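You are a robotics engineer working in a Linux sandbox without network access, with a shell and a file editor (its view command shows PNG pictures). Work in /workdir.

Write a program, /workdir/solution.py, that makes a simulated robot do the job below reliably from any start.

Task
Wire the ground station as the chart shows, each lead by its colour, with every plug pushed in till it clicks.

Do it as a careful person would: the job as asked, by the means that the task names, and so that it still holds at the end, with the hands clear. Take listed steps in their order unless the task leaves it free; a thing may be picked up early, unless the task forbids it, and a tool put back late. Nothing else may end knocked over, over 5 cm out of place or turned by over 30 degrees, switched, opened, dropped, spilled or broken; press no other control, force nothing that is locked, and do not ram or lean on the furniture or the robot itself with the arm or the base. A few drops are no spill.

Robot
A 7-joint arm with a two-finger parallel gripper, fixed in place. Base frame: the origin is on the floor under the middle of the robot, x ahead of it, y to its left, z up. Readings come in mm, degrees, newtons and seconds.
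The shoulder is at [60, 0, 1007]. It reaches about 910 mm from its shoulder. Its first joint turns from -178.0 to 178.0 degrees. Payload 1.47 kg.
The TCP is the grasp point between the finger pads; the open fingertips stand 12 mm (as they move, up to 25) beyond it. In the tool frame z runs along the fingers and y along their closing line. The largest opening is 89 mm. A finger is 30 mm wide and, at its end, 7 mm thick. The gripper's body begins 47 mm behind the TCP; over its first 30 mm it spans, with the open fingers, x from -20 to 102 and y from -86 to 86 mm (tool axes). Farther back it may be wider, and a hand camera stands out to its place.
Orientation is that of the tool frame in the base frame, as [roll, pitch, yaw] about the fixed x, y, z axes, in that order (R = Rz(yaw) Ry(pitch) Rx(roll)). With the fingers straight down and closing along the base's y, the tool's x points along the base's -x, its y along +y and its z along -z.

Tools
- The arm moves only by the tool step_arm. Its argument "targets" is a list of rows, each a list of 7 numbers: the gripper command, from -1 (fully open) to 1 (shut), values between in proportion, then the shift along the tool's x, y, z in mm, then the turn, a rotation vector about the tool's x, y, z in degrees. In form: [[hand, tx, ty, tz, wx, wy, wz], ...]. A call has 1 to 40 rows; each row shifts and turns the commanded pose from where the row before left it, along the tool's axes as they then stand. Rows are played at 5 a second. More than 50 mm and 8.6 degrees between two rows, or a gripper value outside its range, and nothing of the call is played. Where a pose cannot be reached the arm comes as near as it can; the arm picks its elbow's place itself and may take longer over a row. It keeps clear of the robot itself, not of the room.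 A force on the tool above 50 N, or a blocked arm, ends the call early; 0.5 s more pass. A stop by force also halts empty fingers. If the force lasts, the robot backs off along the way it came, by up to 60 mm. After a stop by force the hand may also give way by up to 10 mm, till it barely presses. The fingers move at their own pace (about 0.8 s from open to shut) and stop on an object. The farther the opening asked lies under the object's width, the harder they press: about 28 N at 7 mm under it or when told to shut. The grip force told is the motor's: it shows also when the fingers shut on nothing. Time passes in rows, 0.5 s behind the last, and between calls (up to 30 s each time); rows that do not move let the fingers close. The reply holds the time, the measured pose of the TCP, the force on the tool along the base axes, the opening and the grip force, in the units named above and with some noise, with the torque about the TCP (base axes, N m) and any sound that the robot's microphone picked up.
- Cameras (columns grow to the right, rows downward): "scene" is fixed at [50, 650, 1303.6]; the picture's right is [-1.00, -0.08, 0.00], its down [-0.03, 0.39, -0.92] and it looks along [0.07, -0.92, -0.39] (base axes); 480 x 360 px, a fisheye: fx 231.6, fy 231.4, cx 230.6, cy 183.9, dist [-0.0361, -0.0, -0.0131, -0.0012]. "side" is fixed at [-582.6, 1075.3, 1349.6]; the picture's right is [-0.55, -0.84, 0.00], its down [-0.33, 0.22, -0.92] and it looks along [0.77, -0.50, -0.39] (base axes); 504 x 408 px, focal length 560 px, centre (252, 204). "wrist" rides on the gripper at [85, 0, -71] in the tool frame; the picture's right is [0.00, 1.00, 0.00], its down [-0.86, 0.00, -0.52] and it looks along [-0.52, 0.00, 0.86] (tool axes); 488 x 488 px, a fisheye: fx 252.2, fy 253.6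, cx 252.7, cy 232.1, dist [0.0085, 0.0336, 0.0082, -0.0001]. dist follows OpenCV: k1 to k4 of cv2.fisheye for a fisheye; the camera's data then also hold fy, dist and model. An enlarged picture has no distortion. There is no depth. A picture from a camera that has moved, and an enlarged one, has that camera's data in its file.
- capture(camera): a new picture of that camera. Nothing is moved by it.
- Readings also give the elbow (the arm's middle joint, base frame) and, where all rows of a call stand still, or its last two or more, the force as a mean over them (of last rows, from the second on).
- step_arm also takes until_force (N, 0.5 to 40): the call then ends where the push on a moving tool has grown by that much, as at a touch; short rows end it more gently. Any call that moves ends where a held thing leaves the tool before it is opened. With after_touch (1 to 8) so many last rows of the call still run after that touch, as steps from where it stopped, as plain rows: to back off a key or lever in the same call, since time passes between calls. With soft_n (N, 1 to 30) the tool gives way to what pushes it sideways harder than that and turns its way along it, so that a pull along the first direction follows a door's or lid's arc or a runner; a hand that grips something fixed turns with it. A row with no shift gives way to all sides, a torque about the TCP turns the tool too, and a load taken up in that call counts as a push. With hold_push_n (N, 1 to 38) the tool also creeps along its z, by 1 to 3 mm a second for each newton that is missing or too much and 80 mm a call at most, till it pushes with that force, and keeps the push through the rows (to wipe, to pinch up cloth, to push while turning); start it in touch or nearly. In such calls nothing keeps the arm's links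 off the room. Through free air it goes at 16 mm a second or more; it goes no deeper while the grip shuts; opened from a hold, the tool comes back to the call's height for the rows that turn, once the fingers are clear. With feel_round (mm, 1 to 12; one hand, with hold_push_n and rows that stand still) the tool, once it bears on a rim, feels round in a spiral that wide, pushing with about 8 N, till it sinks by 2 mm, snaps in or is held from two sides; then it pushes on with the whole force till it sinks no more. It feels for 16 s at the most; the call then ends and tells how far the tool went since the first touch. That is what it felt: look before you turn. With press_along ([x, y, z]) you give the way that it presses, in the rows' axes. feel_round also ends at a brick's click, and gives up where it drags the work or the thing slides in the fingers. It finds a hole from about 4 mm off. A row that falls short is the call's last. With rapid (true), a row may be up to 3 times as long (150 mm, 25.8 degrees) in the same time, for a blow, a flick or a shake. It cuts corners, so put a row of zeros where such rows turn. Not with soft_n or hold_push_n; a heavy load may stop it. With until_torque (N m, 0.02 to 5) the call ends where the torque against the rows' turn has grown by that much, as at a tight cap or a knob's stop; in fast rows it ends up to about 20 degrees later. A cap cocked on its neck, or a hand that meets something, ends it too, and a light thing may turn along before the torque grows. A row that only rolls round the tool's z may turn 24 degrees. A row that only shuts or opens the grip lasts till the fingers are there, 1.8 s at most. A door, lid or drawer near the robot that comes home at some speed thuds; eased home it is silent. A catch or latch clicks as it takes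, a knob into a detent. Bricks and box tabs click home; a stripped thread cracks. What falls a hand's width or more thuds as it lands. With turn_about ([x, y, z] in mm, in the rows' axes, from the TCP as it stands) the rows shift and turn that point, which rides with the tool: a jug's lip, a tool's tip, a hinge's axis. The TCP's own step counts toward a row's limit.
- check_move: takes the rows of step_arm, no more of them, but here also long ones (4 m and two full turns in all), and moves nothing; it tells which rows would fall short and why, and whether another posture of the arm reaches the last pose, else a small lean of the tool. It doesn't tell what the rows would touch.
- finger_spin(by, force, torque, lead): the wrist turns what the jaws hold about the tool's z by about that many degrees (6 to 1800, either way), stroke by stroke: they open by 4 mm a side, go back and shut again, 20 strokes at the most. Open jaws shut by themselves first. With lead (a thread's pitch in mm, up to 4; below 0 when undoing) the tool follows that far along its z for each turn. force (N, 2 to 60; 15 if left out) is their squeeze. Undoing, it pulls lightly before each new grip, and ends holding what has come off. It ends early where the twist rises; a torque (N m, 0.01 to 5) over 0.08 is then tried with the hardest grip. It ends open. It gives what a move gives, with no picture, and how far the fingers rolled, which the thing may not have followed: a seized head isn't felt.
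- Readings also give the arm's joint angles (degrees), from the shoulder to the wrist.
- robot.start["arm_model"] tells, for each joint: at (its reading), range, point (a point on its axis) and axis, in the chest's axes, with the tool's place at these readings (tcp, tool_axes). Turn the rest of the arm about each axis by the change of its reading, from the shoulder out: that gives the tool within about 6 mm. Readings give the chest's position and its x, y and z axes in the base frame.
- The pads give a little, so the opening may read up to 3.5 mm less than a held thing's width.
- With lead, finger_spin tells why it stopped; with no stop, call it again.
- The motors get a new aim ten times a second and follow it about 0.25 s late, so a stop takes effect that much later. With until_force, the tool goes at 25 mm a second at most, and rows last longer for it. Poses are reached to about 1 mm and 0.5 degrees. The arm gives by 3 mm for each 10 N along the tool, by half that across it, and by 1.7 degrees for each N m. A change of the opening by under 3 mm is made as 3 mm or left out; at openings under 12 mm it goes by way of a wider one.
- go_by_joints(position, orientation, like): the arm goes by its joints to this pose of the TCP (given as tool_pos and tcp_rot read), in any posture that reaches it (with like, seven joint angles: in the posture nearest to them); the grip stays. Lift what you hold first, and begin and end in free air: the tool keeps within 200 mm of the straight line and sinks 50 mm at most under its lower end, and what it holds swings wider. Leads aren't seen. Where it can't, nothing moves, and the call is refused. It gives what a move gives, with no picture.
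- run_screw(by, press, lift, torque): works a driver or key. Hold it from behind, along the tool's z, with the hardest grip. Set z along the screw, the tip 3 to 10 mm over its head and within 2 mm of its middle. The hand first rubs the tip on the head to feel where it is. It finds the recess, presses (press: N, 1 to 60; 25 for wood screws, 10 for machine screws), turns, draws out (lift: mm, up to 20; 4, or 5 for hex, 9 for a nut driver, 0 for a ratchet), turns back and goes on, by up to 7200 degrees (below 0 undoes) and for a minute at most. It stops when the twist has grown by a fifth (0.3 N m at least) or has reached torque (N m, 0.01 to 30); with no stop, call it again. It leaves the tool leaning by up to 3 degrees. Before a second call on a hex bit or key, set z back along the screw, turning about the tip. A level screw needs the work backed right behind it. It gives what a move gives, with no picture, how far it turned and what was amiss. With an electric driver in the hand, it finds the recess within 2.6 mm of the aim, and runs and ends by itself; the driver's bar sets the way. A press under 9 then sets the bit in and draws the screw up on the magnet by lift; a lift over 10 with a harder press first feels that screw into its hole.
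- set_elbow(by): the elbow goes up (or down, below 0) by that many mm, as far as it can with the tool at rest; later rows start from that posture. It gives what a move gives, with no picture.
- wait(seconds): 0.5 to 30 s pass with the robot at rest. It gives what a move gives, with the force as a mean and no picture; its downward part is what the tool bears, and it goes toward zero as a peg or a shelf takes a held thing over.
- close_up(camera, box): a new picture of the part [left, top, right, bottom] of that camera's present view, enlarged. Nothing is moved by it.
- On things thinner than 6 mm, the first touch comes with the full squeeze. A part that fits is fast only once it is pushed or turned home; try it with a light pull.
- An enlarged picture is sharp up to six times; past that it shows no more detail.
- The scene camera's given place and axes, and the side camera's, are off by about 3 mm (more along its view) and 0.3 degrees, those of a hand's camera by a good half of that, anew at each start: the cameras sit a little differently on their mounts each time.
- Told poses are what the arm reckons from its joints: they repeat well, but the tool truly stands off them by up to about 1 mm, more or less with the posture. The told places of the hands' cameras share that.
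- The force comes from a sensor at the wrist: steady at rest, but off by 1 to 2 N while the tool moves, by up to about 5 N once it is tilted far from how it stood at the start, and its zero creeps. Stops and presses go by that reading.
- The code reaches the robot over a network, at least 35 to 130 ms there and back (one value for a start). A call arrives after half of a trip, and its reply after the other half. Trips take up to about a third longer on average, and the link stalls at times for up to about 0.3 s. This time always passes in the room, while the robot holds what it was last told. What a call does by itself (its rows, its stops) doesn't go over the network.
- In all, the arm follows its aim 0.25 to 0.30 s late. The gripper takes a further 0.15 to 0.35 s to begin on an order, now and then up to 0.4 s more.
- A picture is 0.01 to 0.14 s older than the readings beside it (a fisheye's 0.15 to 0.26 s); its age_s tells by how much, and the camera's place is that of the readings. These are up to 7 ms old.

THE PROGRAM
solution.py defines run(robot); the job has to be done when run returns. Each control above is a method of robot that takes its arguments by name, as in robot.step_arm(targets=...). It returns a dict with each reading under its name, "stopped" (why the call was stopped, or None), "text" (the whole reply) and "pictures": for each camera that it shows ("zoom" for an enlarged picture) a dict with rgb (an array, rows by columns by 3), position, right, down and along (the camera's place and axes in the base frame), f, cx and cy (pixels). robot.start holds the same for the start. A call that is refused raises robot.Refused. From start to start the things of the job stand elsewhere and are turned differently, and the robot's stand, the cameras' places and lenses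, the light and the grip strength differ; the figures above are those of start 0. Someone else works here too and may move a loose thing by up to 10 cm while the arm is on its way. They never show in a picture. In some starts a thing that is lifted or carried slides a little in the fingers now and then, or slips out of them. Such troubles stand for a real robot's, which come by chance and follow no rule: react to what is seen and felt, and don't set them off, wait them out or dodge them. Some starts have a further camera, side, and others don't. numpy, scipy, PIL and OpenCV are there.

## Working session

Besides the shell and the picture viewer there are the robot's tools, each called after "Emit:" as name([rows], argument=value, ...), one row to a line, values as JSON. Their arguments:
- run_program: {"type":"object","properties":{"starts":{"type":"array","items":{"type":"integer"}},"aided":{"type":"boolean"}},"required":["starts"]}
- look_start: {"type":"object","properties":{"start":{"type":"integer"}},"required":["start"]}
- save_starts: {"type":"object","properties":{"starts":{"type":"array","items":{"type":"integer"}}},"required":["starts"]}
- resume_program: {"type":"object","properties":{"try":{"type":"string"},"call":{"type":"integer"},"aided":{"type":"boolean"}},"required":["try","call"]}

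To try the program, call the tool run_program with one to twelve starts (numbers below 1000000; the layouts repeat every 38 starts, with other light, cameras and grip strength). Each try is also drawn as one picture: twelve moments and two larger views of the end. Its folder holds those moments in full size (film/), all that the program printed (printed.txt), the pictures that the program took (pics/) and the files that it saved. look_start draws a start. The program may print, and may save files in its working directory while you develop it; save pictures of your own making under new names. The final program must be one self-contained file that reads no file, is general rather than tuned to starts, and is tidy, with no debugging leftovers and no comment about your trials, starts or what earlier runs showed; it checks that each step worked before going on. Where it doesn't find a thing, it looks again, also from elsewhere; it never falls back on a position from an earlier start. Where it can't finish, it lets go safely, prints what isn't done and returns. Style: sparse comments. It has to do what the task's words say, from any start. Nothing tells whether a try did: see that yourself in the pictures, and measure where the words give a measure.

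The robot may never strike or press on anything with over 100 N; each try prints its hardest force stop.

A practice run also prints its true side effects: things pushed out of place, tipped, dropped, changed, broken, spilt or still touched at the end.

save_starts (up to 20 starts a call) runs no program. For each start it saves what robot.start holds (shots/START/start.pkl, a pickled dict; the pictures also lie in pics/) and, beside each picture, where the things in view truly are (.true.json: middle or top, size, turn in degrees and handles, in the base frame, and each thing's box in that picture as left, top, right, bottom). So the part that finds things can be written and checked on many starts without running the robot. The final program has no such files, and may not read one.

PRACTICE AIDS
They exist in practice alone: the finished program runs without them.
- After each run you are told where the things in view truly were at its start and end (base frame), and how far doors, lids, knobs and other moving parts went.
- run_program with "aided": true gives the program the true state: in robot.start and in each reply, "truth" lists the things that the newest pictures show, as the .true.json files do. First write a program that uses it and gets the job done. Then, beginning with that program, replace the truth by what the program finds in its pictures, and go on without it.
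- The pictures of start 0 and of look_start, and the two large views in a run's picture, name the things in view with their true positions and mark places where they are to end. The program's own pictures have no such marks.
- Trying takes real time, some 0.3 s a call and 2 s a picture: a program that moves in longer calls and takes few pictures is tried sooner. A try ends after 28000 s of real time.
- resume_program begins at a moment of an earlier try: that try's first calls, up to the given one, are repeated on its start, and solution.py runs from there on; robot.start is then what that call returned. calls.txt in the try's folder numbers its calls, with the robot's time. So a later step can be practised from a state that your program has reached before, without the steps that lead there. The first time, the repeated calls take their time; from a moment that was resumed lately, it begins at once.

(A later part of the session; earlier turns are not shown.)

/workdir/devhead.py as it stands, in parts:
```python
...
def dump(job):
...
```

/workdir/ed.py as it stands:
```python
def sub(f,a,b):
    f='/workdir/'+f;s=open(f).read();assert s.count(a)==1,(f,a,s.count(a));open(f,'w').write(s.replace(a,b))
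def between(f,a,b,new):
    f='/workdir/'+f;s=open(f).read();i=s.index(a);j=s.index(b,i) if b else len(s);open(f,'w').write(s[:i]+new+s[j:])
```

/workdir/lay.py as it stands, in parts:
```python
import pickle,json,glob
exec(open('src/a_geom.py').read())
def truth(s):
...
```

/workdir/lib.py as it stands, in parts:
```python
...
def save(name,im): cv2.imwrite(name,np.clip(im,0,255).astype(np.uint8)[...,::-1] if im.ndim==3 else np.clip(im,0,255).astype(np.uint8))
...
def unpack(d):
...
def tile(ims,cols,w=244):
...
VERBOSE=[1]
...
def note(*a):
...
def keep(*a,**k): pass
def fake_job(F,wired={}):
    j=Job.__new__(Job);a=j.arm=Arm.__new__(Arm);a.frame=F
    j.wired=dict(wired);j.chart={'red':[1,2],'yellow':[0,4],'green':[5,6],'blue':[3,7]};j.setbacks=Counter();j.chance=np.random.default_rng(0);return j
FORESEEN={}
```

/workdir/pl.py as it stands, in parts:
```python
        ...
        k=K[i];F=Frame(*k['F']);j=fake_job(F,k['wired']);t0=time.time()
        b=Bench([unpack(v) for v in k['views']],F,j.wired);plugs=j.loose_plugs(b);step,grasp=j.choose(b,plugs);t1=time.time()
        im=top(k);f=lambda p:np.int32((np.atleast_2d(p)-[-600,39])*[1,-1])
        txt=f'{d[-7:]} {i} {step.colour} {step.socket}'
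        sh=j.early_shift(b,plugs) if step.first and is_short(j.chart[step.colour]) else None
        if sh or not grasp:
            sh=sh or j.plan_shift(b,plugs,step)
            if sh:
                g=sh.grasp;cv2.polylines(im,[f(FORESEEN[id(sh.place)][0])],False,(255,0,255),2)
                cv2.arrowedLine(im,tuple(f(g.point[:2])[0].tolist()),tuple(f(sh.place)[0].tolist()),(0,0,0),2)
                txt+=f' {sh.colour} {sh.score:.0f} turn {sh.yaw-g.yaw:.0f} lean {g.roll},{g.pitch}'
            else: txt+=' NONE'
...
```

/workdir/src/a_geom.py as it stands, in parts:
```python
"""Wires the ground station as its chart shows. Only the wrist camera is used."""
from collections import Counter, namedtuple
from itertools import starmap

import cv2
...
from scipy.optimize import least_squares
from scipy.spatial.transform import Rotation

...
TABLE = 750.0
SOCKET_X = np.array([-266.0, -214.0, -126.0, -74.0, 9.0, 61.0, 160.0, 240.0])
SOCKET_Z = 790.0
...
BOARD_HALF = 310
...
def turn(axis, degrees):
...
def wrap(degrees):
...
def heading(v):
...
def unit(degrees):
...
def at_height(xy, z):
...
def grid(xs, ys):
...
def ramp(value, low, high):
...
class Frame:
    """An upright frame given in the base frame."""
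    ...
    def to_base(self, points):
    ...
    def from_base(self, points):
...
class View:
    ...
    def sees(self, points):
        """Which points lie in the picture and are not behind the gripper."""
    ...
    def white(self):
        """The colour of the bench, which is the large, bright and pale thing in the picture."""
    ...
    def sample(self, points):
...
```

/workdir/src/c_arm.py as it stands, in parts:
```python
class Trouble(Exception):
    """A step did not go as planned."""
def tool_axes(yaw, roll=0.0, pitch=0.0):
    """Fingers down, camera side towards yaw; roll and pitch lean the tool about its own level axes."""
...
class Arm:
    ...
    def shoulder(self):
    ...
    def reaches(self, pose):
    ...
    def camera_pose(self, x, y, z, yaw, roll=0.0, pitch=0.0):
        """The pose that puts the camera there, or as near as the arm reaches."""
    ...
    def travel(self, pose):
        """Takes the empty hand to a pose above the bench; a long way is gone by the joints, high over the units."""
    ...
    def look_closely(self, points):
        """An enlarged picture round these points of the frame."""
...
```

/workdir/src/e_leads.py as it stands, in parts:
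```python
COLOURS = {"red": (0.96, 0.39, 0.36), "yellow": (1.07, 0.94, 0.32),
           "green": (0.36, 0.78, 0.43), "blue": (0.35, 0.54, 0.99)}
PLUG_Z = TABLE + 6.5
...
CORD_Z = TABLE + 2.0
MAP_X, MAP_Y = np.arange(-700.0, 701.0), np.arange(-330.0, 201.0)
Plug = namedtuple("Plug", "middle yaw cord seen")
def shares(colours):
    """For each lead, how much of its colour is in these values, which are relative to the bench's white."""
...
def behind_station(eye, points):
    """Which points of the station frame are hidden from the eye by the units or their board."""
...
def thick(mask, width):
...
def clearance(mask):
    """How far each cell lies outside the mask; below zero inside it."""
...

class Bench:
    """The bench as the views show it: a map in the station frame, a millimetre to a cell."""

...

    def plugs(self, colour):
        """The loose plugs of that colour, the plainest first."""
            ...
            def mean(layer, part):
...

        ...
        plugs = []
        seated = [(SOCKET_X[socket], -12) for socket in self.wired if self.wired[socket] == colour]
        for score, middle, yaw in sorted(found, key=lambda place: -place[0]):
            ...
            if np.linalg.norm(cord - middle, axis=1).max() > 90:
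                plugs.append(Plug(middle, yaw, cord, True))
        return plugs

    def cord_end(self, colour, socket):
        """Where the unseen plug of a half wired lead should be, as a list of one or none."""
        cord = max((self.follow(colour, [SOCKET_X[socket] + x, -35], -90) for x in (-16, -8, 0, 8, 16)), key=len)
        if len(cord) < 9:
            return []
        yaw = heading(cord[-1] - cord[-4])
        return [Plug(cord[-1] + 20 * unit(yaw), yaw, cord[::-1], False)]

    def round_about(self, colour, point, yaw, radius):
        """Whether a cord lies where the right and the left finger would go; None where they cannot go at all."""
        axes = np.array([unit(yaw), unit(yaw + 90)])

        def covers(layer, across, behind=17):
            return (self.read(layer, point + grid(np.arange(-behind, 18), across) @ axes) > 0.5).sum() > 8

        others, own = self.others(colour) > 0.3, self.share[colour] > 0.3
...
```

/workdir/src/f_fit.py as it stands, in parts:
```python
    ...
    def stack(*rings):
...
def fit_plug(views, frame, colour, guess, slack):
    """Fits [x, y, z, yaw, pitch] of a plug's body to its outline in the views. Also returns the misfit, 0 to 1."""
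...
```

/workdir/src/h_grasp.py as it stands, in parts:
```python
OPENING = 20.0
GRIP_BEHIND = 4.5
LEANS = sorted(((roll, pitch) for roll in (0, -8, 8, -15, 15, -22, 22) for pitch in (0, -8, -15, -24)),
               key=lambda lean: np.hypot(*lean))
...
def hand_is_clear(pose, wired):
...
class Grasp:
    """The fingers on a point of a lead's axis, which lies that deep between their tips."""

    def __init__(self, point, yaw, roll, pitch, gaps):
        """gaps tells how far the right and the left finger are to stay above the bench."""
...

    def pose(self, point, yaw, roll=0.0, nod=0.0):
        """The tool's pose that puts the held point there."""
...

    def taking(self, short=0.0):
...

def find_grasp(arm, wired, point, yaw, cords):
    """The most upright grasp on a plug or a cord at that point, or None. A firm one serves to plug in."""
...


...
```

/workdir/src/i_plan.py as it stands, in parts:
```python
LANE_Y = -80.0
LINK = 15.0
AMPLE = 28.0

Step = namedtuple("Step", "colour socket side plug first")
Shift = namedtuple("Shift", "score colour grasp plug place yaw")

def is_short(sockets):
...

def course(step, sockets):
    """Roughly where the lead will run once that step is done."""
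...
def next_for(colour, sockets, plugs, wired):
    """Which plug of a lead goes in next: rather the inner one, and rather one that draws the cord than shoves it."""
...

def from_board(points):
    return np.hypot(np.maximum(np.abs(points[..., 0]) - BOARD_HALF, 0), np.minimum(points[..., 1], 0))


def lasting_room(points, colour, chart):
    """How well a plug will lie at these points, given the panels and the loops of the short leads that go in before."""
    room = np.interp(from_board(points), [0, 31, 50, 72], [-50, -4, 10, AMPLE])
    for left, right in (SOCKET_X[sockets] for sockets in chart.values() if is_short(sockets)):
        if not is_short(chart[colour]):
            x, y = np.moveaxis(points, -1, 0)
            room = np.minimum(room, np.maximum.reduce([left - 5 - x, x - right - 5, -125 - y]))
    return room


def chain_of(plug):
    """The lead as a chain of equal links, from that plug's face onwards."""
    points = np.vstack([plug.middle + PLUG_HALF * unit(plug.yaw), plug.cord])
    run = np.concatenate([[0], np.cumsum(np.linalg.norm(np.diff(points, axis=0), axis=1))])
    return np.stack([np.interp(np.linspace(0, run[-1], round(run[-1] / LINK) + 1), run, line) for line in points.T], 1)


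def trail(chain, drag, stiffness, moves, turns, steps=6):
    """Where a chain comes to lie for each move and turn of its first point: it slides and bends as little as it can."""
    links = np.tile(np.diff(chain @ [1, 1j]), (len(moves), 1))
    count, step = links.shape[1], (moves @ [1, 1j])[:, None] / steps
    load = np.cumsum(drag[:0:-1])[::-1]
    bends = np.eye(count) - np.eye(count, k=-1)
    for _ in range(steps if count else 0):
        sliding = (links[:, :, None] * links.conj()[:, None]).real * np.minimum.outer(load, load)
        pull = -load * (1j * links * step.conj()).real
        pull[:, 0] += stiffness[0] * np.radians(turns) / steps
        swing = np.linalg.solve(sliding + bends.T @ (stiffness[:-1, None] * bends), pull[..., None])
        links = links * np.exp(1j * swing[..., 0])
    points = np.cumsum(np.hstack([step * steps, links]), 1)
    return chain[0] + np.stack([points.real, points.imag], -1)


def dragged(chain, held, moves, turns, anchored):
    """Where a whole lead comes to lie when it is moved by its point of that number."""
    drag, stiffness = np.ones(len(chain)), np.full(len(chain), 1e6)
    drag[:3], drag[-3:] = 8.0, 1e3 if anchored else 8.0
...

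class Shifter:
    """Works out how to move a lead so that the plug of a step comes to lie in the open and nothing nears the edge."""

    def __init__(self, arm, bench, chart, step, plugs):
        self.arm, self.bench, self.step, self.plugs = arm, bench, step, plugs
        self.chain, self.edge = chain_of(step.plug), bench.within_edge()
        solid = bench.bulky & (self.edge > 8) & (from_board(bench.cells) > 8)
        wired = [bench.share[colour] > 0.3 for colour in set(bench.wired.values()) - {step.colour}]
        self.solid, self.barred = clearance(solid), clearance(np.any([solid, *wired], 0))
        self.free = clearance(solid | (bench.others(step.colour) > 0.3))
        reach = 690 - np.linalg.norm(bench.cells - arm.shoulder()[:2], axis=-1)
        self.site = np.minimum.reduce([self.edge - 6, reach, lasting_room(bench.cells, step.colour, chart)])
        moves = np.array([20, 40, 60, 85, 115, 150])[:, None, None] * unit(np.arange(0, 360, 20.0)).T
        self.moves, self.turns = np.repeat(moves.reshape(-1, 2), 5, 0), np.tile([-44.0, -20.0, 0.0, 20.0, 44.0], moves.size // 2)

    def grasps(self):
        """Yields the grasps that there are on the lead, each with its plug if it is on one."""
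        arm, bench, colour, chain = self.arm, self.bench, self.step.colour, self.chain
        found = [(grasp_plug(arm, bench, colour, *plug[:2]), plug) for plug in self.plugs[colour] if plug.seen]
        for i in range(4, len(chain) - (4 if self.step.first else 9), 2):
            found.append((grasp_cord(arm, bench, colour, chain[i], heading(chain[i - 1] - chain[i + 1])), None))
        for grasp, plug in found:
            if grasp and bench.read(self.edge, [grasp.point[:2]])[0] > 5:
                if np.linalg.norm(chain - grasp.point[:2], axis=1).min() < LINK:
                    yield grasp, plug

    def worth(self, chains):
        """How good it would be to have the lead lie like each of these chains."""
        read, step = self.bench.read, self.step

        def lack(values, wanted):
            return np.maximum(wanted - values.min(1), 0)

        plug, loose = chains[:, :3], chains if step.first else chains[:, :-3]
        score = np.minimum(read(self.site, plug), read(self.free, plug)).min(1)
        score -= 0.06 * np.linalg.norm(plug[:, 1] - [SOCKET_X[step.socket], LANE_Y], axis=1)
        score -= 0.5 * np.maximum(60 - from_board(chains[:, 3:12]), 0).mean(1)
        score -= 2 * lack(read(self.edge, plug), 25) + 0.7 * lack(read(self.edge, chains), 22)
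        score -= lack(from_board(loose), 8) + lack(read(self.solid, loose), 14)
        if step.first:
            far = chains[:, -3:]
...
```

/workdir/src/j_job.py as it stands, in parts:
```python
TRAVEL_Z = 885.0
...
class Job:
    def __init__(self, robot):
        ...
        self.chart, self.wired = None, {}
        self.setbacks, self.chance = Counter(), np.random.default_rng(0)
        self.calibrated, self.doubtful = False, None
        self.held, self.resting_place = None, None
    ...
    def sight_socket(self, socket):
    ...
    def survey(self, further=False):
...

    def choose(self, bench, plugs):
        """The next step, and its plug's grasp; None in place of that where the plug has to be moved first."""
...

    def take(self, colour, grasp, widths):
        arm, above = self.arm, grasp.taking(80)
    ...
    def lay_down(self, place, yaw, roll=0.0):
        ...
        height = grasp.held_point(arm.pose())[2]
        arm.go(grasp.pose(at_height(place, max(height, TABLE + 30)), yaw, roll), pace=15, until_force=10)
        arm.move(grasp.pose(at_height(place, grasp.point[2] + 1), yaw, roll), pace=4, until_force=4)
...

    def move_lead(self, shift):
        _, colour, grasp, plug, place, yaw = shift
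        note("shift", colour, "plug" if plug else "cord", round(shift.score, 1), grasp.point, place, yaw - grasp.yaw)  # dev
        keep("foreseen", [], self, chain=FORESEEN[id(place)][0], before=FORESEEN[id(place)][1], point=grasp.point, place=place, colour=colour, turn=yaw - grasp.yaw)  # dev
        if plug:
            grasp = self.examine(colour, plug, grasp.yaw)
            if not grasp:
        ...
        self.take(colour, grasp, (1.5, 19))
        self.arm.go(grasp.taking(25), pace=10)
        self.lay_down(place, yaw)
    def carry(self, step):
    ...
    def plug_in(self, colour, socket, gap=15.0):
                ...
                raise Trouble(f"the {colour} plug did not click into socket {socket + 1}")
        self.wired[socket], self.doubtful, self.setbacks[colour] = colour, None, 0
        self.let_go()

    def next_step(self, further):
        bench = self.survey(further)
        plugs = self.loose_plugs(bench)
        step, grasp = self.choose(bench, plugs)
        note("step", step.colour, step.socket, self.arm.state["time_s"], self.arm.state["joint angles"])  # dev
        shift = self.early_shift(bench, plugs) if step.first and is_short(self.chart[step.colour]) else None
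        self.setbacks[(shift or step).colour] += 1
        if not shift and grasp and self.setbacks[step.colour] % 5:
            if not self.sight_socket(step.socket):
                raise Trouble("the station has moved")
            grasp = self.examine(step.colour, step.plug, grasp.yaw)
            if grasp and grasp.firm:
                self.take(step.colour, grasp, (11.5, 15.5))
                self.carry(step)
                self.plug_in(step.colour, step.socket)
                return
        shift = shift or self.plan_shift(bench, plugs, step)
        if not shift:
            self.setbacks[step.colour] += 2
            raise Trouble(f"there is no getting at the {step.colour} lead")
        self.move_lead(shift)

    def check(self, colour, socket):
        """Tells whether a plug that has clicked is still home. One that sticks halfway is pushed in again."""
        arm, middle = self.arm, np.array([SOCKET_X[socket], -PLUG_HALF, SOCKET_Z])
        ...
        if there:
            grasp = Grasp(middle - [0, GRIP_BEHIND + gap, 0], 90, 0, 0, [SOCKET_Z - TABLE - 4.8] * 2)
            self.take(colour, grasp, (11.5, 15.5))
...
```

View /workdir/pics/sv.png

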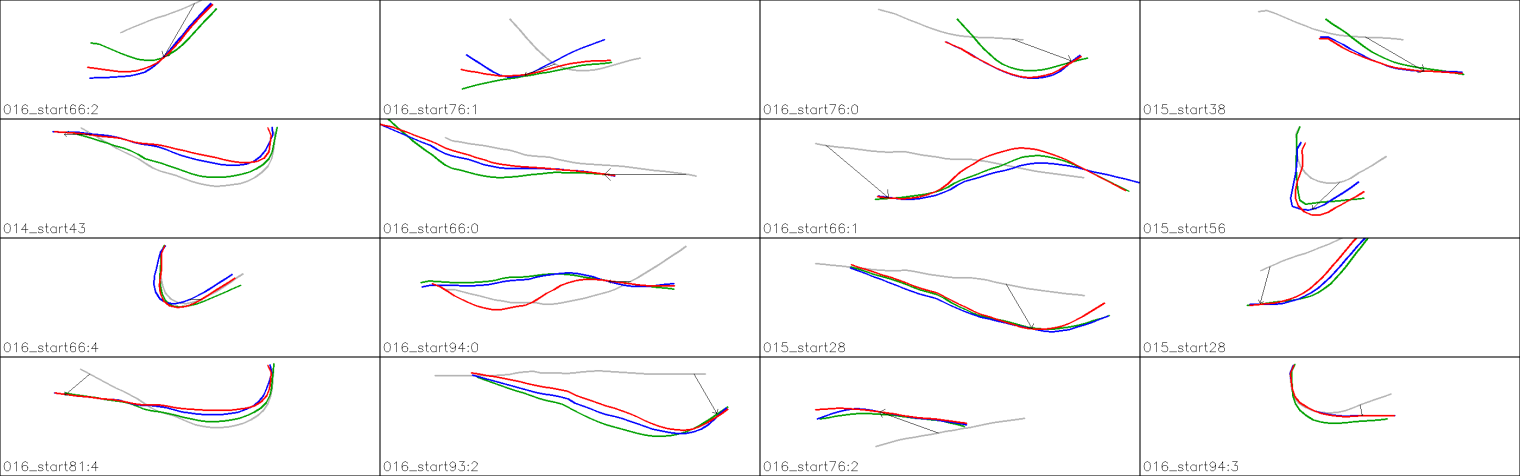

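```bash
cd /workdir && cat > m5.py <<'EOF'
from lib import *
import os
VERBOSE[0]=0
if not os.path.exists('carry.pkl'):
  C=[]
  for d in sorted(glob.glob('runs/01[56]*')):
    K=[k for k in pickle.load(open(d+'/kept.pkl','rb')) if k['tag']=='survey']
    for a,b in zip(K,K[1:]):
        new=[s for s in b['wired'] if s not in a['wired']]
        if not new or b['wired'][new[0]] in a['wired'].values(): continue
        s=new[0];c=b['wired'][s];B=[Bench([unpack(v) for v in k['views']],Frame(*k['F']),k['wired']) for k in (a,b)]
        j=fake_job(Frame(*a['F']),a['wired']);P=B[0].plugs(c)[:2];Q=B[1].plugs(c)
        if not Q or not P: continue
        st=next_for(c,j.chart[c],P,a['wired'])
        if st.socket!=s: continue
        C.append(dict(name=d[5:],c=c,s=s,side=st.side,line=chain_of(st.plug),yaw=st.plug.yaw,after=chain_of(Q[0])[::-1],short=is_short(j.chart[c])))
  pickle.dump(C,open('carry.pkl','wb'))
C=pickle.load(open('carry.pkl','rb'))
def dr(chain,place,yaw,P):
    n=len(chain);drag=np.ones(n);drag[-3:]=P['plug'];st=np.full(n,P['K']);st[:3]=st[-3:]=30*P['K']
    drag=drag*(0.01+ramp(np.arange(n)*15.0,P['l0'],P['l0']+80))
    ch=chain[1:];t=wrap(yaw-heading(chain[0]-chain[2]))
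    r=trail(ch,drag[1:],st[1:],(place-chain[1])[None],np.array([t]),steps=10)[0]
    return np.vstack([place+15*unit(yaw),r])
def pred(c,P):
    x=SOCKET_X[c['s']];ch=c['line'];stage=np.array([x+56*c['side']*c['short'],-80])
    if c['side']*(stage[0]-ch[1,0])>0: ch=dr(ch,stage,90-90*c['side'],P)
    return dr(dr(ch,np.array([x,-52]),90,P),np.array([x,-14.5]),90,P)
def err(P): return np.array([[*(pred(c,P)[-2]-c['after'][-2])*[-c['side'],1],0.3*wrap(heading(pred(c,P)[-1]-pred(c,P)[-3])-heading(c['after'][-1]-c['after'][-3]))*-c['side']] for c in C])
S=np.array([c['short'] for c in C])
for P in [dict(K=K,plug=p,l0=l) for K in (3e4,1e5,3e5,1e6,3e6) for p in (3,8) for l in (-80,100)]:
    E=err(P);print(P,'short',E[S].mean(0),E[S].std(0),'long',E[~S].mean(0),E[~S].std(0))
P=dict(K=1e6,plug=8,l0=-80)
ims=[]
for c in [c for c in C if c['short']][:20]+[c for c in C if not c['short']][:5]:
    im=np.full((200,600,3),255,np.uint8);x0=c['line'][:,0].mean()-300;f=lambda p:np.int32((np.atleast_2d(p)-[x0,10])*[1,-1])
    for l,col in ((c['line'],(180,180,180)),(c['after'],(0,160,0)),(pred(c,P),(255,0,0))): cv2.polylines(im,[f(l)],False,col,2)
    cv2.rectangle(im,(0,0),(599,199),(0,0,0));ims.append(im)
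save('pics/sv.png',tile(ims,5,300))
EOF
OMP_NUM_THREADS=1 python3 m5.py; python3 -c "
import pickle;d=pickle.load(open('/workdir/shots/0/start.pkl','rb'));print([j['range'] for j in d['arm_model']['joints']] if 'joints' in d['arm_model'] else d['arm_model'])"
```

```text
{'K': 30000.0, 'plug': 3, 'l0': -80} short [24.53 16.23 -4.63] [34.14 17.09  4.52] long [42.27  8.2  -2.95] [12.05  7.95  2.2 ]
{'K': 30000.0, 'plug': 3, 'l0': 100} short [22.25 16.1  -4.51] [37.09 17.31  5.69] long [42.18  8.39 -2.87] [11.65  8.05  2.23]
{'K': 30000.0, 'plug': 8, 'l0': -80} short [25.84 17.54 -4.76] [33.18 16.82  4.05] long [43.46  8.83 -3.15] [10.96  8.38  2.08]
{'K': 30000.0, 'plug': 8, 'l0': 100} short [23.62 17.33 -4.52] [35.28 17.26  4.93] long [43.77  8.98 -3.07] [11.1   8.52  2.12]
{'K': 100000.0, 'plug': 3, 'l0': -80} short [18.91 10.94 -3.74] [35.2  16.49  5.33] long [36.27  7.94 -2.28] [11.87  7.33  2.06]
{'K': 100000.0, 'plug': 3, 'l0': 100} short [17.07 10.37 -3.72] [37.61 16.25  6.32] long [35.57  7.93 -2.21] [11.51  7.35  2.06]
{'K': 100000.0, 'plug': 8, 'l0': -80} short [20.81 14.71 -3.55] [33.56 16.48  4.64] long [38.39  8.37 -2.44] [10.92  7.74  1.83]
{'K': 100000.0, 'plug': 8, 'l0': 100} short [18.95 14.26 -3.6 ] [36.76 16.81  5.91] long [38.02  8.37 -2.35] [10.73  7.8   1.84]
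{'K': 300000.0, 'plug': 3, 'l0': -80} short [13.35 -4.44 -4.56] [36.11 15.08  5.87] long [27.87  5.69 -1.4 ] [11.76  6.56  2.25]
{'K': 300000.0, 'plug': 3, 'l0': 100} short [12.18 -5.37 -4.6 ] [37.23 14.72  6.35] long [26.9   5.48 -1.35] [11.61  6.59  2.26]
{'K': 300000.0, 'plug': 8, 'l0': -80} short [15.57  6.92 -3.26] [34.67 15.66  5.47] long [30.86  6.29 -1.65] [10.89  6.99  2.03]
{'K': 300000.0, 'plug': 8, 'l0': 100} short [14.32  6.43 -3.35] [37.1  15.64  6.4 ] long [30.2   6.14 -1.61] [10.75  7.03  2.04]
{'K': 1000000.0, 'plug': 3, 'l0': -80} short [  0.75 -43.85  -8.88] [35.12 16.5   5.6 ] long [14.53 -5.01  0.05] [12.32  6.41  2.6 ]
{'K': 1000000.0, 'plug': 3, 'l0': 100} short [ -0.21 -45.04  -8.98] [35.35 16.45  5.75] long [13.6  -5.41  0.1 ] [12.31  6.52  2.6 ]
{'K': 1000000.0, 'plug': 8, 'l0': -80} short [  9.26 -15.4   -5.22] [35.55 14.54  5.87] long [18.42 -0.92 -0.33] [11.13  6.47  2.39]
{'K': 1000000.0, 'plug': 8, 'l0': 100} short [  8.6  -15.92  -5.3 ] [36.57 14.42  6.27] long [17.7  -1.19 -0.29] [11.1   6.54  2.39]
{'K': 3000000.0, 'plug': 3, 'l0': -80} short [-33.45 -96.42 -15.98] [30.32 25.84  4.94] long [  1.46 -39.29   0.13] [14.17  8.97  2.82]
{'K': 3000000.0, 'plug': 3, 'l0': 100} short [-34.59 -97.4  -16.1 ] [30.21 25.97  4.97] long [  0.79 -39.85   0.15] [14.22  9.14  2.82]
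{'K': 3000000.0, 'plug': 8, 'l0': -80} short [ -6.29 -57.08 -10.23] [33.88 18.22  5.45] long [  4.37 -20.8    0.84] [12.66  7.6   2.58]
{'K': 3000000.0, 'plug': 8, 'l0': 100} short [ -6.81 -57.62 -10.3 ] [34.18 18.24  5.58] long [  3.81 -21.14   0.87] [12.69  7.71  2.58]
{'at': [59.73, -16.16, 2.98, 119.5, 0.81, 76.69, -117.59], 'range': [[-175.0, 175.0], [-116.0, 118.0], [-175.0, 175.0], [-3.0, 181.0], [-175.0, 175.0], [-95.0, 178.0], [-175.0, 175.0]], 'point': [[60.0, 0.0, 0.0], [60.0, 0.0, 0.0], [18.9, -70.4, 281.4], [41.9, -25.5, 296.0], [203.6, 286.2, 292.3], [203.6, 286.2, 292.3], [238.8, 353.4, 195.2]], 'axis': [[0.0, 0.0, 1.0], [-0.8637, 0.504, 0.0], [-0.1402, -0.2403, 0.9605], [-0.8877, 0.4602, -0.0145], [0.4508, 0.8622, -0.2311], [-0.8863, 0.4632, -0.0007], [0.0002, -0.0011, -1.0]], 'slides': [False, False, False, False, False, False, False], 'tcp': [238.8, 353.3, 45.4], 'tool_axes': [[-1.0, 0.0, -0.0002], [0.0, 1.0, -0.0011], [0.0002, -0.0011, -1.0]]}
```

View /workdir/pics/sv.png

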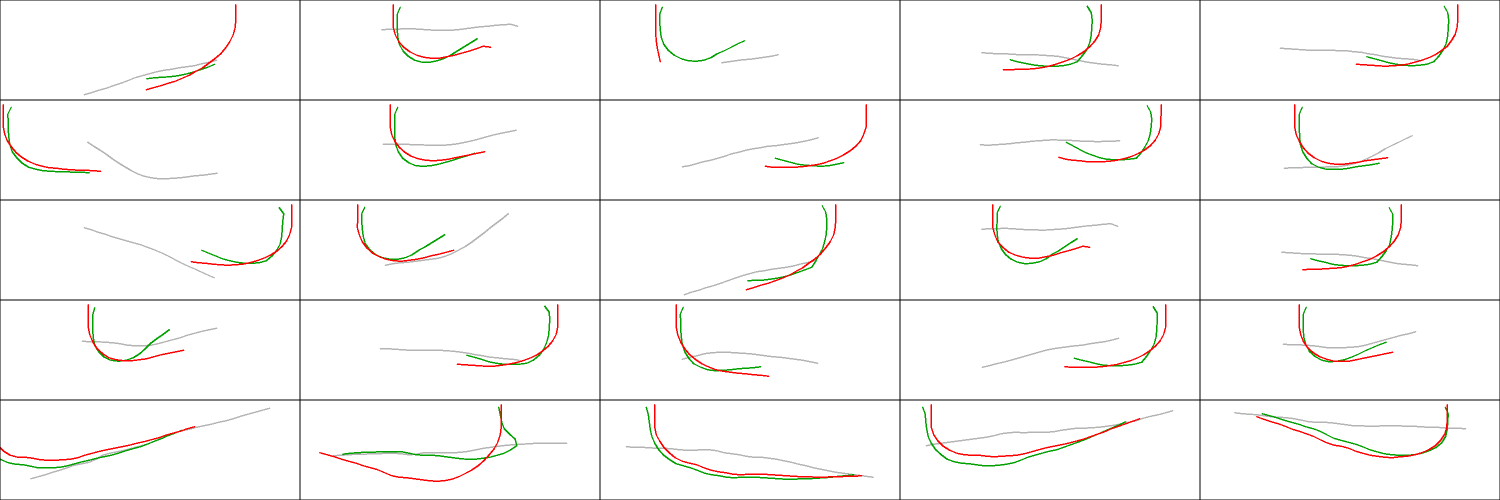

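```bash
cd /workdir && python3 - <<'EOF'
from ed import *
f='src/e_leads.py'
between(f,'class Bench:','    def plugs(self','''def from_board(points):
    return np.hypot(np.maximum(np.abs(points[..., 0]) - BOARD_HALF, 0), np.minimum(points[..., 1], 0))


def paint(views, frame, points):
    """The colours at these points of the station frame, each from the nearest view; black where none sees it."""
    colours, nearest = np.zeros(points.shape, np.float32), np.full(points.shape[:2], np.inf)
    for view in views:
        eye = frame.from_base(view.pos)
        distance = np.linalg.norm(points - eye, axis=-1)
        use = view.sees(frame.to_base(points)) & ~behind_station(eye, points) & (distance < nearest)
        colours[use], nearest[use] = view.sample(frame.to_base(points))[use] / view.white(), distance[use]
    return colours


class Bench:
    """The bench as the views show it: maps in the station frame, a millimetre to a cell.

    share has the leads as they appear on the bench's plane; lies has them where they are, for wired ones hang higher."""

    def __init__(self, views, frame, wired, edge=None, xs=MAP_X, ys=MAP_Y):
        self.cells, self.wired = grid(xs, ys), wired
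        colours = paint(views, frame, at_height(self.cells, TABLE + 5))
        self.light, self.share = colours.max(-1), shares(colours)
        self.edge = edge or self.front_edge()
        self.inside = np.float32(self.cells[..., 1] - self.edge[0] - self.edge[1] * self.cells[..., 0])
        solid = thick((self.light > 0) & (self.light < 0.38), 9) & (self.inside > 8) & (from_board(self.cells) > 8)
        self.lies, self.tops = dict(self.share), {"solid": np.float32(solid * (TABLE + 40))}
        for colour in COLOURS:
            height = self.cord_height(colour, self.cells)
            if height.max() > TABLE + 5:
                points = np.dstack([self.cells, np.maximum(height, TABLE + 5)])
                self.lies[colour] = shares(paint(views, frame, points))[colour]
            there = self.lies[colour] > 0.3
            self.tops[colour] = np.float32(there * (height + 2 + 9 * thick(there, 9)))

    def read(self, layer, xy, order=1):
        xy = np.asarray(xy, float) - self.cells[0, 0]
        return ndimage.map_coordinates(layer, [xy[..., 1], xy[..., 0]], order=order)

    def others(self, colour):
        return np.max([value for name, value in self.share.items() if name != colour], 0)

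    def sockets_of(self, colour):
        return [socket for socket in self.wired if self.wired[socket] == colour]

    def cord_height(self, colour, points):
        """A cord leaves its socket level and sags to the bench."""
        height = np.full(points.shape[:-1], CORD_Z)
        for socket in self.sockets_of(colour):
            height = np.maximum(height, SOCKET_Z - np.sum((points - [SOCKET_X[socket], 0]) ** 2, -1) / 830)
        return height

    def front_edge(self):
        """Offset and slope of the line where the bench ends."""
        xs = np.arange(-480, 481, 12.0)
        lines = grid(np.arange(-300, -90, 2.0), np.arange(-0.3, 0.3, 0.005)).reshape(-1, 2)
        on_line = np.stack(np.broadcast_arrays(xs, lines[:, :1] + lines[:, 1:] * xs), -1)
        step = self.read(self.light, on_line + [0, 4]) - self.read(self.light, on_line - [0, 4])
        score = (np.clip(step, -0.25, 0.25) * (self.read(self.light, on_line - [0, 6], 0) > 0)).mean(1)
        note("  edge", lines[score.argmax()] * [1, 100], score.max())  # dev
        return tuple(lines[score.argmax()]) if score.max() > 0.07 else (-260.0, 0.0)

    def follow(self, colour, start, direction):
        """Points of a cord, 5 mm apart, from the start onwards; it may pass under other leads."""
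        own = np.minimum(self.lies[colour], 0.8)
        trail = cv2.GaussianBlur(np.maximum(own, 0.35 * np.minimum(self.others(colour), 0.8)), (0, 0), 1.2)
        turns, ahead = np.arange(-36, 37, 3.0), np.array([5.0, 9.0, 13.0, 18.0])
        path, last_seen = [np.asarray(start, float)], 0
        while len(path) < 110 and len(path) - last_seen < 12:
            rays = path[-1] + unit(direction + turns).T[:, None] * ahead[:, None]
            best = (self.read(trail, rays).mean(1) - 0.002 * np.abs(turns)).argmax()
            direction += turns[best]
            path.append(rays[best, 0])
            if self.read(own, path[-1:])[0] > 0.25:
                last_seen = len(path)
        return np.array(path[:max(last_seen, 1)])

    def to_socket(self, colour, cord):
        """The cord, led on to its socket if its other end is wired."""
        for socket in self.sockets_of(colour):
            boot = np.array([SOCKET_X[socket], -42.0])
            cord = np.vstack([cord[:np.linalg.norm(cord - boot, axis=1).argmin() + 1], boot, boot * [1, 0]])
        return cord

''')
sub(f,'seated = [(SOCKET_X[socket], -12) for socket in self.wired if self.wired[socket] == colour]','seated = [(SOCKET_X[socket], -12) for socket in self.sockets_of(colour)]')
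sub(f,'Plug(middle, yaw, cord, True)','Plug(middle, yaw, self.to_socket(colour, cord), True)')
between(f,'    def cord_end(self',None,'''    def cord_end(self, colour, socket):
        """Where the unseen plug of a half wired lead should be, as a list of one or none."""
        cord = max((self.follow(colour, [SOCKET_X[socket] + x, -35], -90) for x in (-8, 0, 8)), key=len)
        if len(cord) < 9:
            return []
        yaw = heading(cord[-1] - cord[-4])
        return [Plug(cord[-1] + 20 * unit(yaw), yaw, self.to_socket(colour, cord[::-1]), False)]

    def round_about(self, colour, point, yaw):
        """The tops of whatever else lies round a point of a lead that runs that way."""
        offsets = grid(*[np.arange(-32, 33)] * 2).reshape(-1, 2)
        aside = np.abs(offsets @ unit(yaw + 90)) > 13
        tops = np.max([self.read(top, point + offsets, 0) * (aside | (name != colour)) for name, top in self.tops.items()], 0)
        return np.column_stack([point + offsets, tops])[tops > 0]
''')

f='src/h_grasp.py'
between(f,'    def __init__(self, point','    def pose(self','''    def __init__(self, point, yaw, roll=0.0, pitch=0.0, tops=np.zeros((0, 3)), deepest=4.8):
        """The fingertips stop short of the bench and of these tops of other things."""
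        self.point, self.yaw, self.roll, self.pitch, self.firm = point, yaw, roll, pitch, False
        axes = tool_axes(yaw, roll, pitch)
        along, across, ahead = ((tops - point) @ axes).T
        in_the_way = (np.abs(along) < 16.5) & (np.abs(across) < OPENING / 2 + 8.5 - 0.4 * np.minimum(ahead, 0))
        to_bench = (point[2] - TABLE - 0.5 - np.abs(axes[2, :2]) @ [15, OPENING / 2 + 7]) / -axes[2, 2]
        self.depth = min(deepest, to_bench, *np.sort(ahead[in_the_way])[4:5] - 1)

''')
between(f,'def find_grasp(',None,'''def find_grasp(arm, wired, point, yaw, tops=np.zeros((0, 3)), deepest=4.8):
    """The most upright grasp on a lead at that point, or None. A firm one would serve to plug in."""
    grasps = []
    for facing in (yaw, yaw + 180):
        for roll, pitch in LEANS:
            grasp = Grasp(point, facing, roll, pitch, tops, deepest)
            if grasp.depth > -0.8 and arm.reaches(grasp.taking()) and hand_is_clear(grasp.taking(), wired):
                grasp.firm = facing == yaw and grasp.depth > 1.2 and pitch > -20
                grasps.append(grasp)
                break
    return max(grasps, key=lambda grasp: (grasp.firm, round(grasp.depth)), default=None)


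def grasp_plug(arm, bench, colour, middle, yaw):
    """None where something lies on the plug; the grasp is not firm where the plug lies tilted on a cord."""
    point = middle - GRIP_BEHIND * unit(yaw)
    tops = bench.round_about(colour, point, yaw)
    along, across = ((tops[:, :2] - middle) @ turn("z", yaw)[:2, :2]).T
    if np.sum((np.abs(along) < 11) & (np.abs(across) < 4)) > 12:
        return None
    grasp = find_grasp(arm, bench.wired, at_height(point, PLUG_Z), yaw, tops)
    if grasp and all(np.sum((np.abs(along) < 16) & (np.abs(across - side) < 3)) > 6 for side in (-8, 8)):
        grasp.firm = False
    return grasp


def grasp_cord(arm, bench, colour, point, yaw):
    if bench.read(bench.lies[colour], [point])[0] < 0.3:
        return None
    tops = bench.round_about(colour, point, yaw)
    return find_grasp(arm, bench.wired, at_height(point, bench.cord_height(colour, point)), yaw, tops, 16.0)
''')

f='src/i_plan.py'
between(f,'def course(','def chain_of(','''def from_loop(points, sockets):
    """How far these points are from where a lead will hang between its sockets."""
    left, right = SOCKET_X[sockets]
    bow = unit(np.linspace(0, 180, 50)).T * [(right - left) / 2, -58 if is_short(sockets) else -74]
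    loop = np.vstack([bow + [(left + right) / 2, -60], grid([left, right], np.arange(-50, 1, 10)).reshape(-1, 2)])
    return KDTree(loop).query(points)[0]


def next_for(colour, sockets, plugs, wired):
    """Which plug of a lead goes in next: the inner one, unless that would shove a short lead a long way."""
    sides = {socket: side for socket, side in zip(sockets, (-1, 1)) if socket not in wired}
    if len(sides) == 1:
        return Step(colour, *sides.popitem(), plugs[0], False)
    steps = []
    for plug, other in zip(plugs, plugs[::-1]):
        far_end = plug.cord[-1] if plug is other else other.middle
        side = 1 if plug.middle[0] > far_end[0] else -1
        steps.append(Step(colour, sockets[side > 0], side, plug, True))
    return max(steps, key=lambda step: is_short(sockets) * step.side * (SOCKET_X[step.socket] - step.plug.middle[0])
               - abs(SOCKET_X[step.socket]))


def burden(step, sockets, plugs):
    """How much that step would get in the way. A lead is finished once begun, and short ones arch over the rest."""
    if not step.first:
        return -6.0
    gaps = [from_loop(plug.middle, sockets) for colour in plugs if colour != step.colour for plug in plugs[colour]]
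    return sum(ramp(45.0 - gap, 0.0, 30.0) for gap in gaps) - 4.0 * is_short(sockets)


def lasting_room(points, step, chart, long_loops=True):
    """How well the step's plug will lie at these points, given the panels and the leads that may go in before it."""
    room = np.interp(from_board(points), [0, 31, 50, 72], [-50, -4, 10, 28])
    if is_short(chart[step.colour]) or not step.first:
        return room
    x, y = np.moveaxis(points, -1, 0)
    for colour, sockets in chart.items():
        left, right = SOCKET_X[sockets]
        if is_short(sockets):
            room = np.minimum(room, np.maximum(x - right - 5 if right < SOCKET_X[step.socket] else left - 5 - x, -125 - y))
        elif long_loops and colour != step.colour:
            room = np.minimum(room, from_loop(points, sockets) - 10)
    return room


''')
sub(f,'AMPLE = 28.0\n','')
sub('src/a_geom.py','from scipy.spatial.transform','from scipy.spatial import KDTree\nfrom scipy.spatial.transform')
between(f,'class Shifter:',None,'''class Shifter:
    """Works out how to move a lead so that the plug of a step comes to lie in the open and nothing nears the edge.

    tried lists where that plug lay and where the lead was gripped in earlier attempts; shun is a plug to make way for."""

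    def __init__(self, arm, bench, chart, step, plugs, tried, shun=None):
        self.arm, self.bench, self.step, self.plugs, self.tried, self.shun = arm, bench, step, plugs, tried, shun
        self.chain = chain_of(step.plug)
        there = {name: top > 0 for name, top in bench.tops.items() if name != step.colour}
        self.solid, self.free = clearance(there["solid"]), clearance(np.any(list(there.values()), 0))
        self.barred = clearance(np.any([there[name] for name in there if name == "solid" or bench.sockets_of(name)], 0))
        reach = 690 - np.linalg.norm(bench.cells - arm.shoulder()[:2], axis=-1)
        self.room = np.minimum.reduce([bench.inside - 6, reach, self.free, lasting_room(bench.cells, step, chart)])

    def grasps(self):
        """Yields the grasps that there are on the lead, each with its plug if it is on one."""
        arm, bench, colour, chain = self.arm, self.bench, self.step.colour, self.chain
        found = [(grasp_plug(arm, bench, colour, *plug[:2]), plug) for plug in self.plugs[colour] if plug.seen]
        for i in range(4, len(chain) - (4 if self.step.first else 8), 1 + (len(chain) > 24)):
            found.append((grasp_cord(arm, bench, colour, chain[i], heading(chain[i - 1] - chain[i + 1])), None))
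        for grasp, plug in found:
            if grasp and bench.read(bench.inside, [grasp.point[:2]])[0] > 0:
                if np.linalg.norm(chain - grasp.point[:2], axis=1).min() < LINK:
                    yield grasp, plug

    def worth(self, chains, held):
        """How good it would be to have the lead lie like each of these chains."""
        read, inside, step, last = self.bench.read, self.bench.inside, self.step, len(self.chain) - 1

        def lack(values, wanted):
            return np.maximum(wanted - values.min(1), 0)

        def from_point(lines, point):
            return np.linalg.norm(lines - point, axis=-1)

        plug, loose = chains[:, :3], chains if step.first else chains[:, :-3]
        score = read(self.room, plug).min(1) - 0.08 * from_point(plug[:, 1], [SOCKET_X[step.socket], LANE_Y])
        score -= 0.5 * np.maximum(60 - from_board(chains[:, 3:12]), 0).mean(1)
        score -= lack(from_board(loose), 8) + lack(read(self.solid, loose), 14)
        score -= (0.7 if step.first else 0.15) * lack(read(inside, chains), 22)
        if step.first:
            score -= 0.15 * np.clip(chains[:, -2, 1] + 85, 0, 70)
        else:
            score -= 6 * from_point(chains[:, -1], self.chain[-1])
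        # A plug near the fingers is lifted with them, and its cord may then spring straight.
        link = (chains[:, min(held + 1, last)] - chains[:, max(held - 1, 0)]) / 2
        for end in (0, last) if step.first else (0,):
            sprung = chains[:, held] + (end - held) * link if abs(end - held) < 11 else chains[:, end]
            score -= 2 * lack(read(inside, np.stack([chains[:, end], chains[:, abs(end - 2)], sprung], 1)), 25)
        swept = np.concatenate([self.chain + share * (chains - self.chain) for share in (0.25, 0.5, 0.75)], 1)
        for other in (other for colour in self.plugs if colour != step.colour for other in self.plugs[colour]):
            weight, gap = (3.0, 34) if other is self.shun else (0.5, 24)
            score -= weight * lack(from_point(chains, other.middle), gap) + 0.5 * lack(from_point(swept, other.middle), 16)
        for place, _ in self.tried:
            score -= 0.4 * lack(from_point(plug[:, 1:2], place), 30)
        links = np.diff(chains @ [1, 1j])
        return score - np.maximum(np.abs(np.angle(links[:, 1:] / links[:, :-1], deg=True)).max(1) - 28, 0)

    def shifts(self, grasp, plug):
        """The best moves with this grasp that the hand can make."""
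        arm, read, point, wired = self.arm, self.bench.read, grasp.point[:2], self.bench.wired
        held = np.linalg.norm(self.chain - point, axis=1).argmin()
        chains = dragged(self.chain, held, MOVES, TURNS, not self.step.first)
        ways = point + MOVES[:, None] * np.linspace(0.3, 1, 8)[:, None]
        in_vain = sum(np.linalg.norm(place - self.step.plug.middle) < 15 and np.linalg.norm(gripped - point) < 25
                      for place, gripped in self.tried)
        scores = (self.worth(chains, held) - 0.03 * np.linalg.norm(MOVES, axis=1) - 0.04 * np.abs(TURNS)
                  - 1.5 * np.maximum(20 - read(self.barred, ways).min(1), 0)
                  - 0.5 * np.maximum(16 - read(self.free, ways[:, -1]), 0)
                  - 0.15 * held - 2 * max(1 - grasp.depth, 0) - 3 * (plug is None) - 20 * in_vain)
        shifts = []
        for i in np.argsort(-scores)[:200]:
            poses = [grasp.pose(grasp.point + [*share * MOVES[i], SHIFT_LIFT * (share < 1)], grasp.yaw + share * TURNS[i],
                                (1 - share) * grasp.roll) for share in (0.25, 0.5, 0.75, 1.0)]
            if all(arm.reaches(pose) and hand_is_clear(pose, wired) for pose in poses):
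                later = find_grasp(arm, wired, at_height(chains[i, 1], PLUG_Z), heading(chains[i, 0] - chains[i, 2]))
                score = scores[i] + 8 * bool(later and later.firm)
                shifts.append(Shift(score, self.step, grasp, plug, point + MOVES[i], grasp.yaw + TURNS[i]))
                FORESEEN[id(shifts[-1].place)] = chains[i], self.chain, shifts[-1].place  # dev
                if len(shifts) > 11:
                    break
        return shifts

    def best_shift(self):
        shifts = [shift for grasp, plug in self.grasps() for shift in self.shifts(grasp, plug)]
        return max(shifts, key=lambda shift: shift.score, default=None)
''')
sub(f,'LINK = 15.0\n','''LINK = 15.0
SHIFT_LIFT = 22.0
MOVES = np.array([length * unit(way) for length in (20, 40, 60, 85, 115, 150) for way in range(0, 360, 20)]).repeat(5, 0)
TURNS = np.resize([-40.0, -20.0, 0.0, 20.0, 40.0], len(MOVES))
''')
sub(f,'"score colour grasp plug place yaw"','"score step grasp plug place yaw"')
sub('src/a_geom.py','from collections import Counter, namedtuple\nfrom itertools import starmap\n','from collections import namedtuple\n')

f='src/j_job.py'
sub(f,'''        self.setbacks, self.chance = Counter(), np.random.default_rng(0)
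''','''        self.tried = {colour: [] for colour in COLOURS}
''')
between(f,'    def choose(self','    def take(self','''    def choose(self, bench, steps, plugs):
        """The next step, and its plug's grasp; None in place of that where the plug has to be moved first."""
        options = []
        for step in steps:
            tried = self.tried[step.colour]
            grasp = grasp_plug(self.arm, bench, step.colour, *step.plug[:2]) if step.plug.seen else None
            effort = 0.0 if grasp and grasp.firm else 0.7 if grasp else 1.2
            cost = burden(step, self.chart[step.colour], plugs) + effort + 4.0 * (len(tried) // 8)
            in_vain = sum(np.linalg.norm(place - step.plug.middle) < 12 for place, _ in tried)
            note("  option", step.colour, step.socket, round(cost, 1), grasp and (grasp.firm, grasp.roll, grasp.pitch, round(grasp.depth, 1)))  # dev
            options.append((cost, step, grasp if effort == 0 and in_vain % 3 < 2 else None))
        if not options:
            raise Trouble("no loose plug is in sight")
        return min(options, key=lambda option: option[0])[1:]

    def best_shift(self, bench, plugs, step, shun=None):
        return Shifter(self.arm, bench, self.chart, step, plugs, self.tried[step.colour], shun).best_shift()

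    def shift_before(self, bench, steps, plugs, step):
        """A shift that frees a plug which this step would shut in, or None."""
        short = is_short(self.chart[step.colour])
        for other in steps:
            if other is step or not other.first or is_short(self.chart[other.colour]):
                continue
            cramped = lasting_room(chain_of(other.plug)[:3], other, self.chart, not short).min() < 6
            if cramped and len(self.tried[other.colour]) < (2 if short else 5):
                shift = self.best_shift(bench, plugs, other)
                if shift and (shift.score > 0 or not short):
                    return shift
        return None

    def shift_for(self, bench, steps, plugs, step):
        """A shift that frees the step's plug: of its own lead, else of one that lies by it."""
        shifts = [self.best_shift(bench, plugs, step)]
        if not shifts[0] or shifts[0].score < -20:
            shifts += [self.best_shift(bench, plugs, other, step.plug) for other in steps if other is not step
                       and np.linalg.norm(chain_of(other.plug) - step.plug.middle, axis=1).min() < 28]
        if not any(shifts):
            self.tried[step.colour] += [(step.plug.middle, step.plug.middle)] * 2
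            raise Trouble(f"there is no getting at the {step.colour} lead")
        return max(filter(None, shifts), key=lambda shift: shift.score)

    def examine(self, bench, colour, plug, facing):
        """Looks closely at a plug from above, and returns its grasp or None."""
        arm = self.arm
        arm.travel(arm.camera_pose(*(plug.middle - 10 * unit(facing)), TRAVEL_Z + 71, facing))
        view = arm.look_closely(at_height(plug.middle + grid([-45, 45], [-45, 45]), PLUG_Z))
        fit, misfit = fit_plug([view], arm.frame, colour, [*plug.middle, PLUG_Z, plug.yaw, 0], [10, 10, 0.3, 10, 0.5])
        note("fit", colour, fit, round(misfit, 2))  # dev
        keep("examine", [view], self)  # dev
        if misfit > 0.25:
            raise Trouble(f"the {colour} plug is not where it was seen")
        near = Bench([view], arm.frame, self.wired, bench.edge, *(fit[:2, None].round() + np.arange(-45.0, 46.0)))
        return grasp_plug(arm, near, colour, fit[:2], fit[3])

''')
sub(f,'max(height, TABLE + 30)','max(height, grasp.point[2] + SHIFT_LIFT)')
sub(f,'''    def move_lead(self, shift):
        _, colour, grasp, plug, place, yaw = shift
''','''    def move_lead(self, bench, shift):
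        _, step, grasp, plug, place, yaw = shift
        colour = step.colour
        self.tried[colour].append((step.plug.middle, grasp.point[:2]))
''')
sub(f,'grasp = self.examine(colour, plug, grasp.yaw)','grasp = self.examine(bench, colour, plug, grasp.yaw)')
sub(f,'grasp.taking(25), pace=10','grasp.taking(SHIFT_LIFT), pace=10')
sub(f,'self.wired[socket], self.doubtful, self.setbacks[colour] = colour, None, 0','self.wired[socket], self.doubtful, self.tried[colour] = colour, None, []')
between(f,'    def next_step(self','    def check(self','''    def next_step(self, further):
        bench = self.survey(further)
        plugs = self.loose_plugs(bench)
        steps = [next_for(colour, self.chart[colour], plugs[colour], self.wired) for colour in plugs if plugs[colour]]
        step, grasp = self.choose(bench, steps, plugs)
        note("step", step.colour, step.socket, self.arm.state["time_s"], self.arm.state["joint angles"])  # dev
        shift = self.shift_before(bench, steps, plugs, step) if step.first else None
        if shift or not grasp:
            self.move_lead(bench, shift or self.shift_for(bench, steps, plugs, step))
            return
        self.tried[step.colour].append((step.plug.middle, grasp.point[:2]))
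        if not self.sight_socket(step.socket):
            raise Trouble("the station has moved")
        grasp = self.examine(bench, step.colour, step.plug, grasp.yaw)
        if grasp and grasp.firm:
            self.take(step.colour, grasp, (11.5, 15.5))
            self.carry(step)
            self.plug_in(step.colour, step.socket)
        else:
            if grasp:
                self.tried[step.colour].pop()
            self.move_lead(bench, self.shift_for(bench, steps, plugs, step))

''')
sub(f,'grasp = Grasp(middle - [0, GRIP_BEHIND + gap, 0], 90, 0, 0, [SOCKET_Z - TABLE - 4.8] * 2)','grasp = Grasp(middle - [0, GRIP_BEHIND + gap, 0], 90)')
sub('lib.py',"j.setbacks=Counter();j.chance=np.random.default_rng(0);","j.tried={c:[] for c in COLOURS};")
sub('pl.py','step,grasp=j.choose(b,plugs)','steps=[next_for(c,j.chart[c],plugs[c],j.wired) for c in plugs if plugs[c]];step,grasp=j.choose(b,steps,plugs)')
sub('pl.py','sh=j.early_shift(b,plugs) if step.first and is_short(j.chart[step.colour]) else None','sh=j.shift_before(b,steps,plugs,step) if step.first else None')
sub('pl.py','            sh=sh or j.plan_shift(b,plugs,step)\n','            try: sh=sh or j.shift_for(b,steps,plugs,step)\n            except Trouble: pass\n')
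sub('pl.py','{sh.colour}','{sh.step.colour}')
sub('pl.py',"        txt=f'{d[-7:]}","        for c in set(j.wired.values()): im[(b.lies[c]>0.3)[70:370,100:1300][::-1]]=(0,0,0)\n        txt=f'{d[-7:]}")
EOF
python3 build.py && OMP_NUM_THREADS=1 python3 pl.py 016_start66:1,4,7,15 016_start93:6,9 016_start94:2,6 016_start81:1,7,14,23 016_start76:2,3
```

```text
start66 1 green 5 blue 17 turn 0 lean -22,0 3.1 1.9s
start66 4 green 5 green 9 turn 0 lean 0,0 3.3 0.9s
start66 7 green 6 green 27 turn -20 lean 8,-8 4.6 1.1s
start66 15 green 6 green 16 turn 0 lean 0,-24 7.7 1.0s
start93 6 yellow 4 blue -34 turn 40 lean 8,-8 5.3 1.0s
start93 9 blue 3 blue 29 turn 20 lean 22,0 5.9 3.1s
start94 2 red 1 red 20 turn 20 lean 0,0 4.2 1.3s
start94 6 green 6 green 23 turn -20 lean 0,0 5.6 1.4s
start81 1 green 5 blue 16 turn -20 lean 0,0 2.4 2.7s
start81 7 green 6 green 6 turn 0 lean 0,0 5.4 1.1s
start81 14 green 6 green 11 turn 0 lean 0,0 5.2 1.7s
start81 23 blue 3 blue -2 turn -40 lean 0,0 6.6 0.8s
start76 2 green 5 green 8 turn 20 lean 0,0 3.0 0.7s
start76 3 green 5 green 20 turn 40 lean 0,0 2.7 1.5s
```

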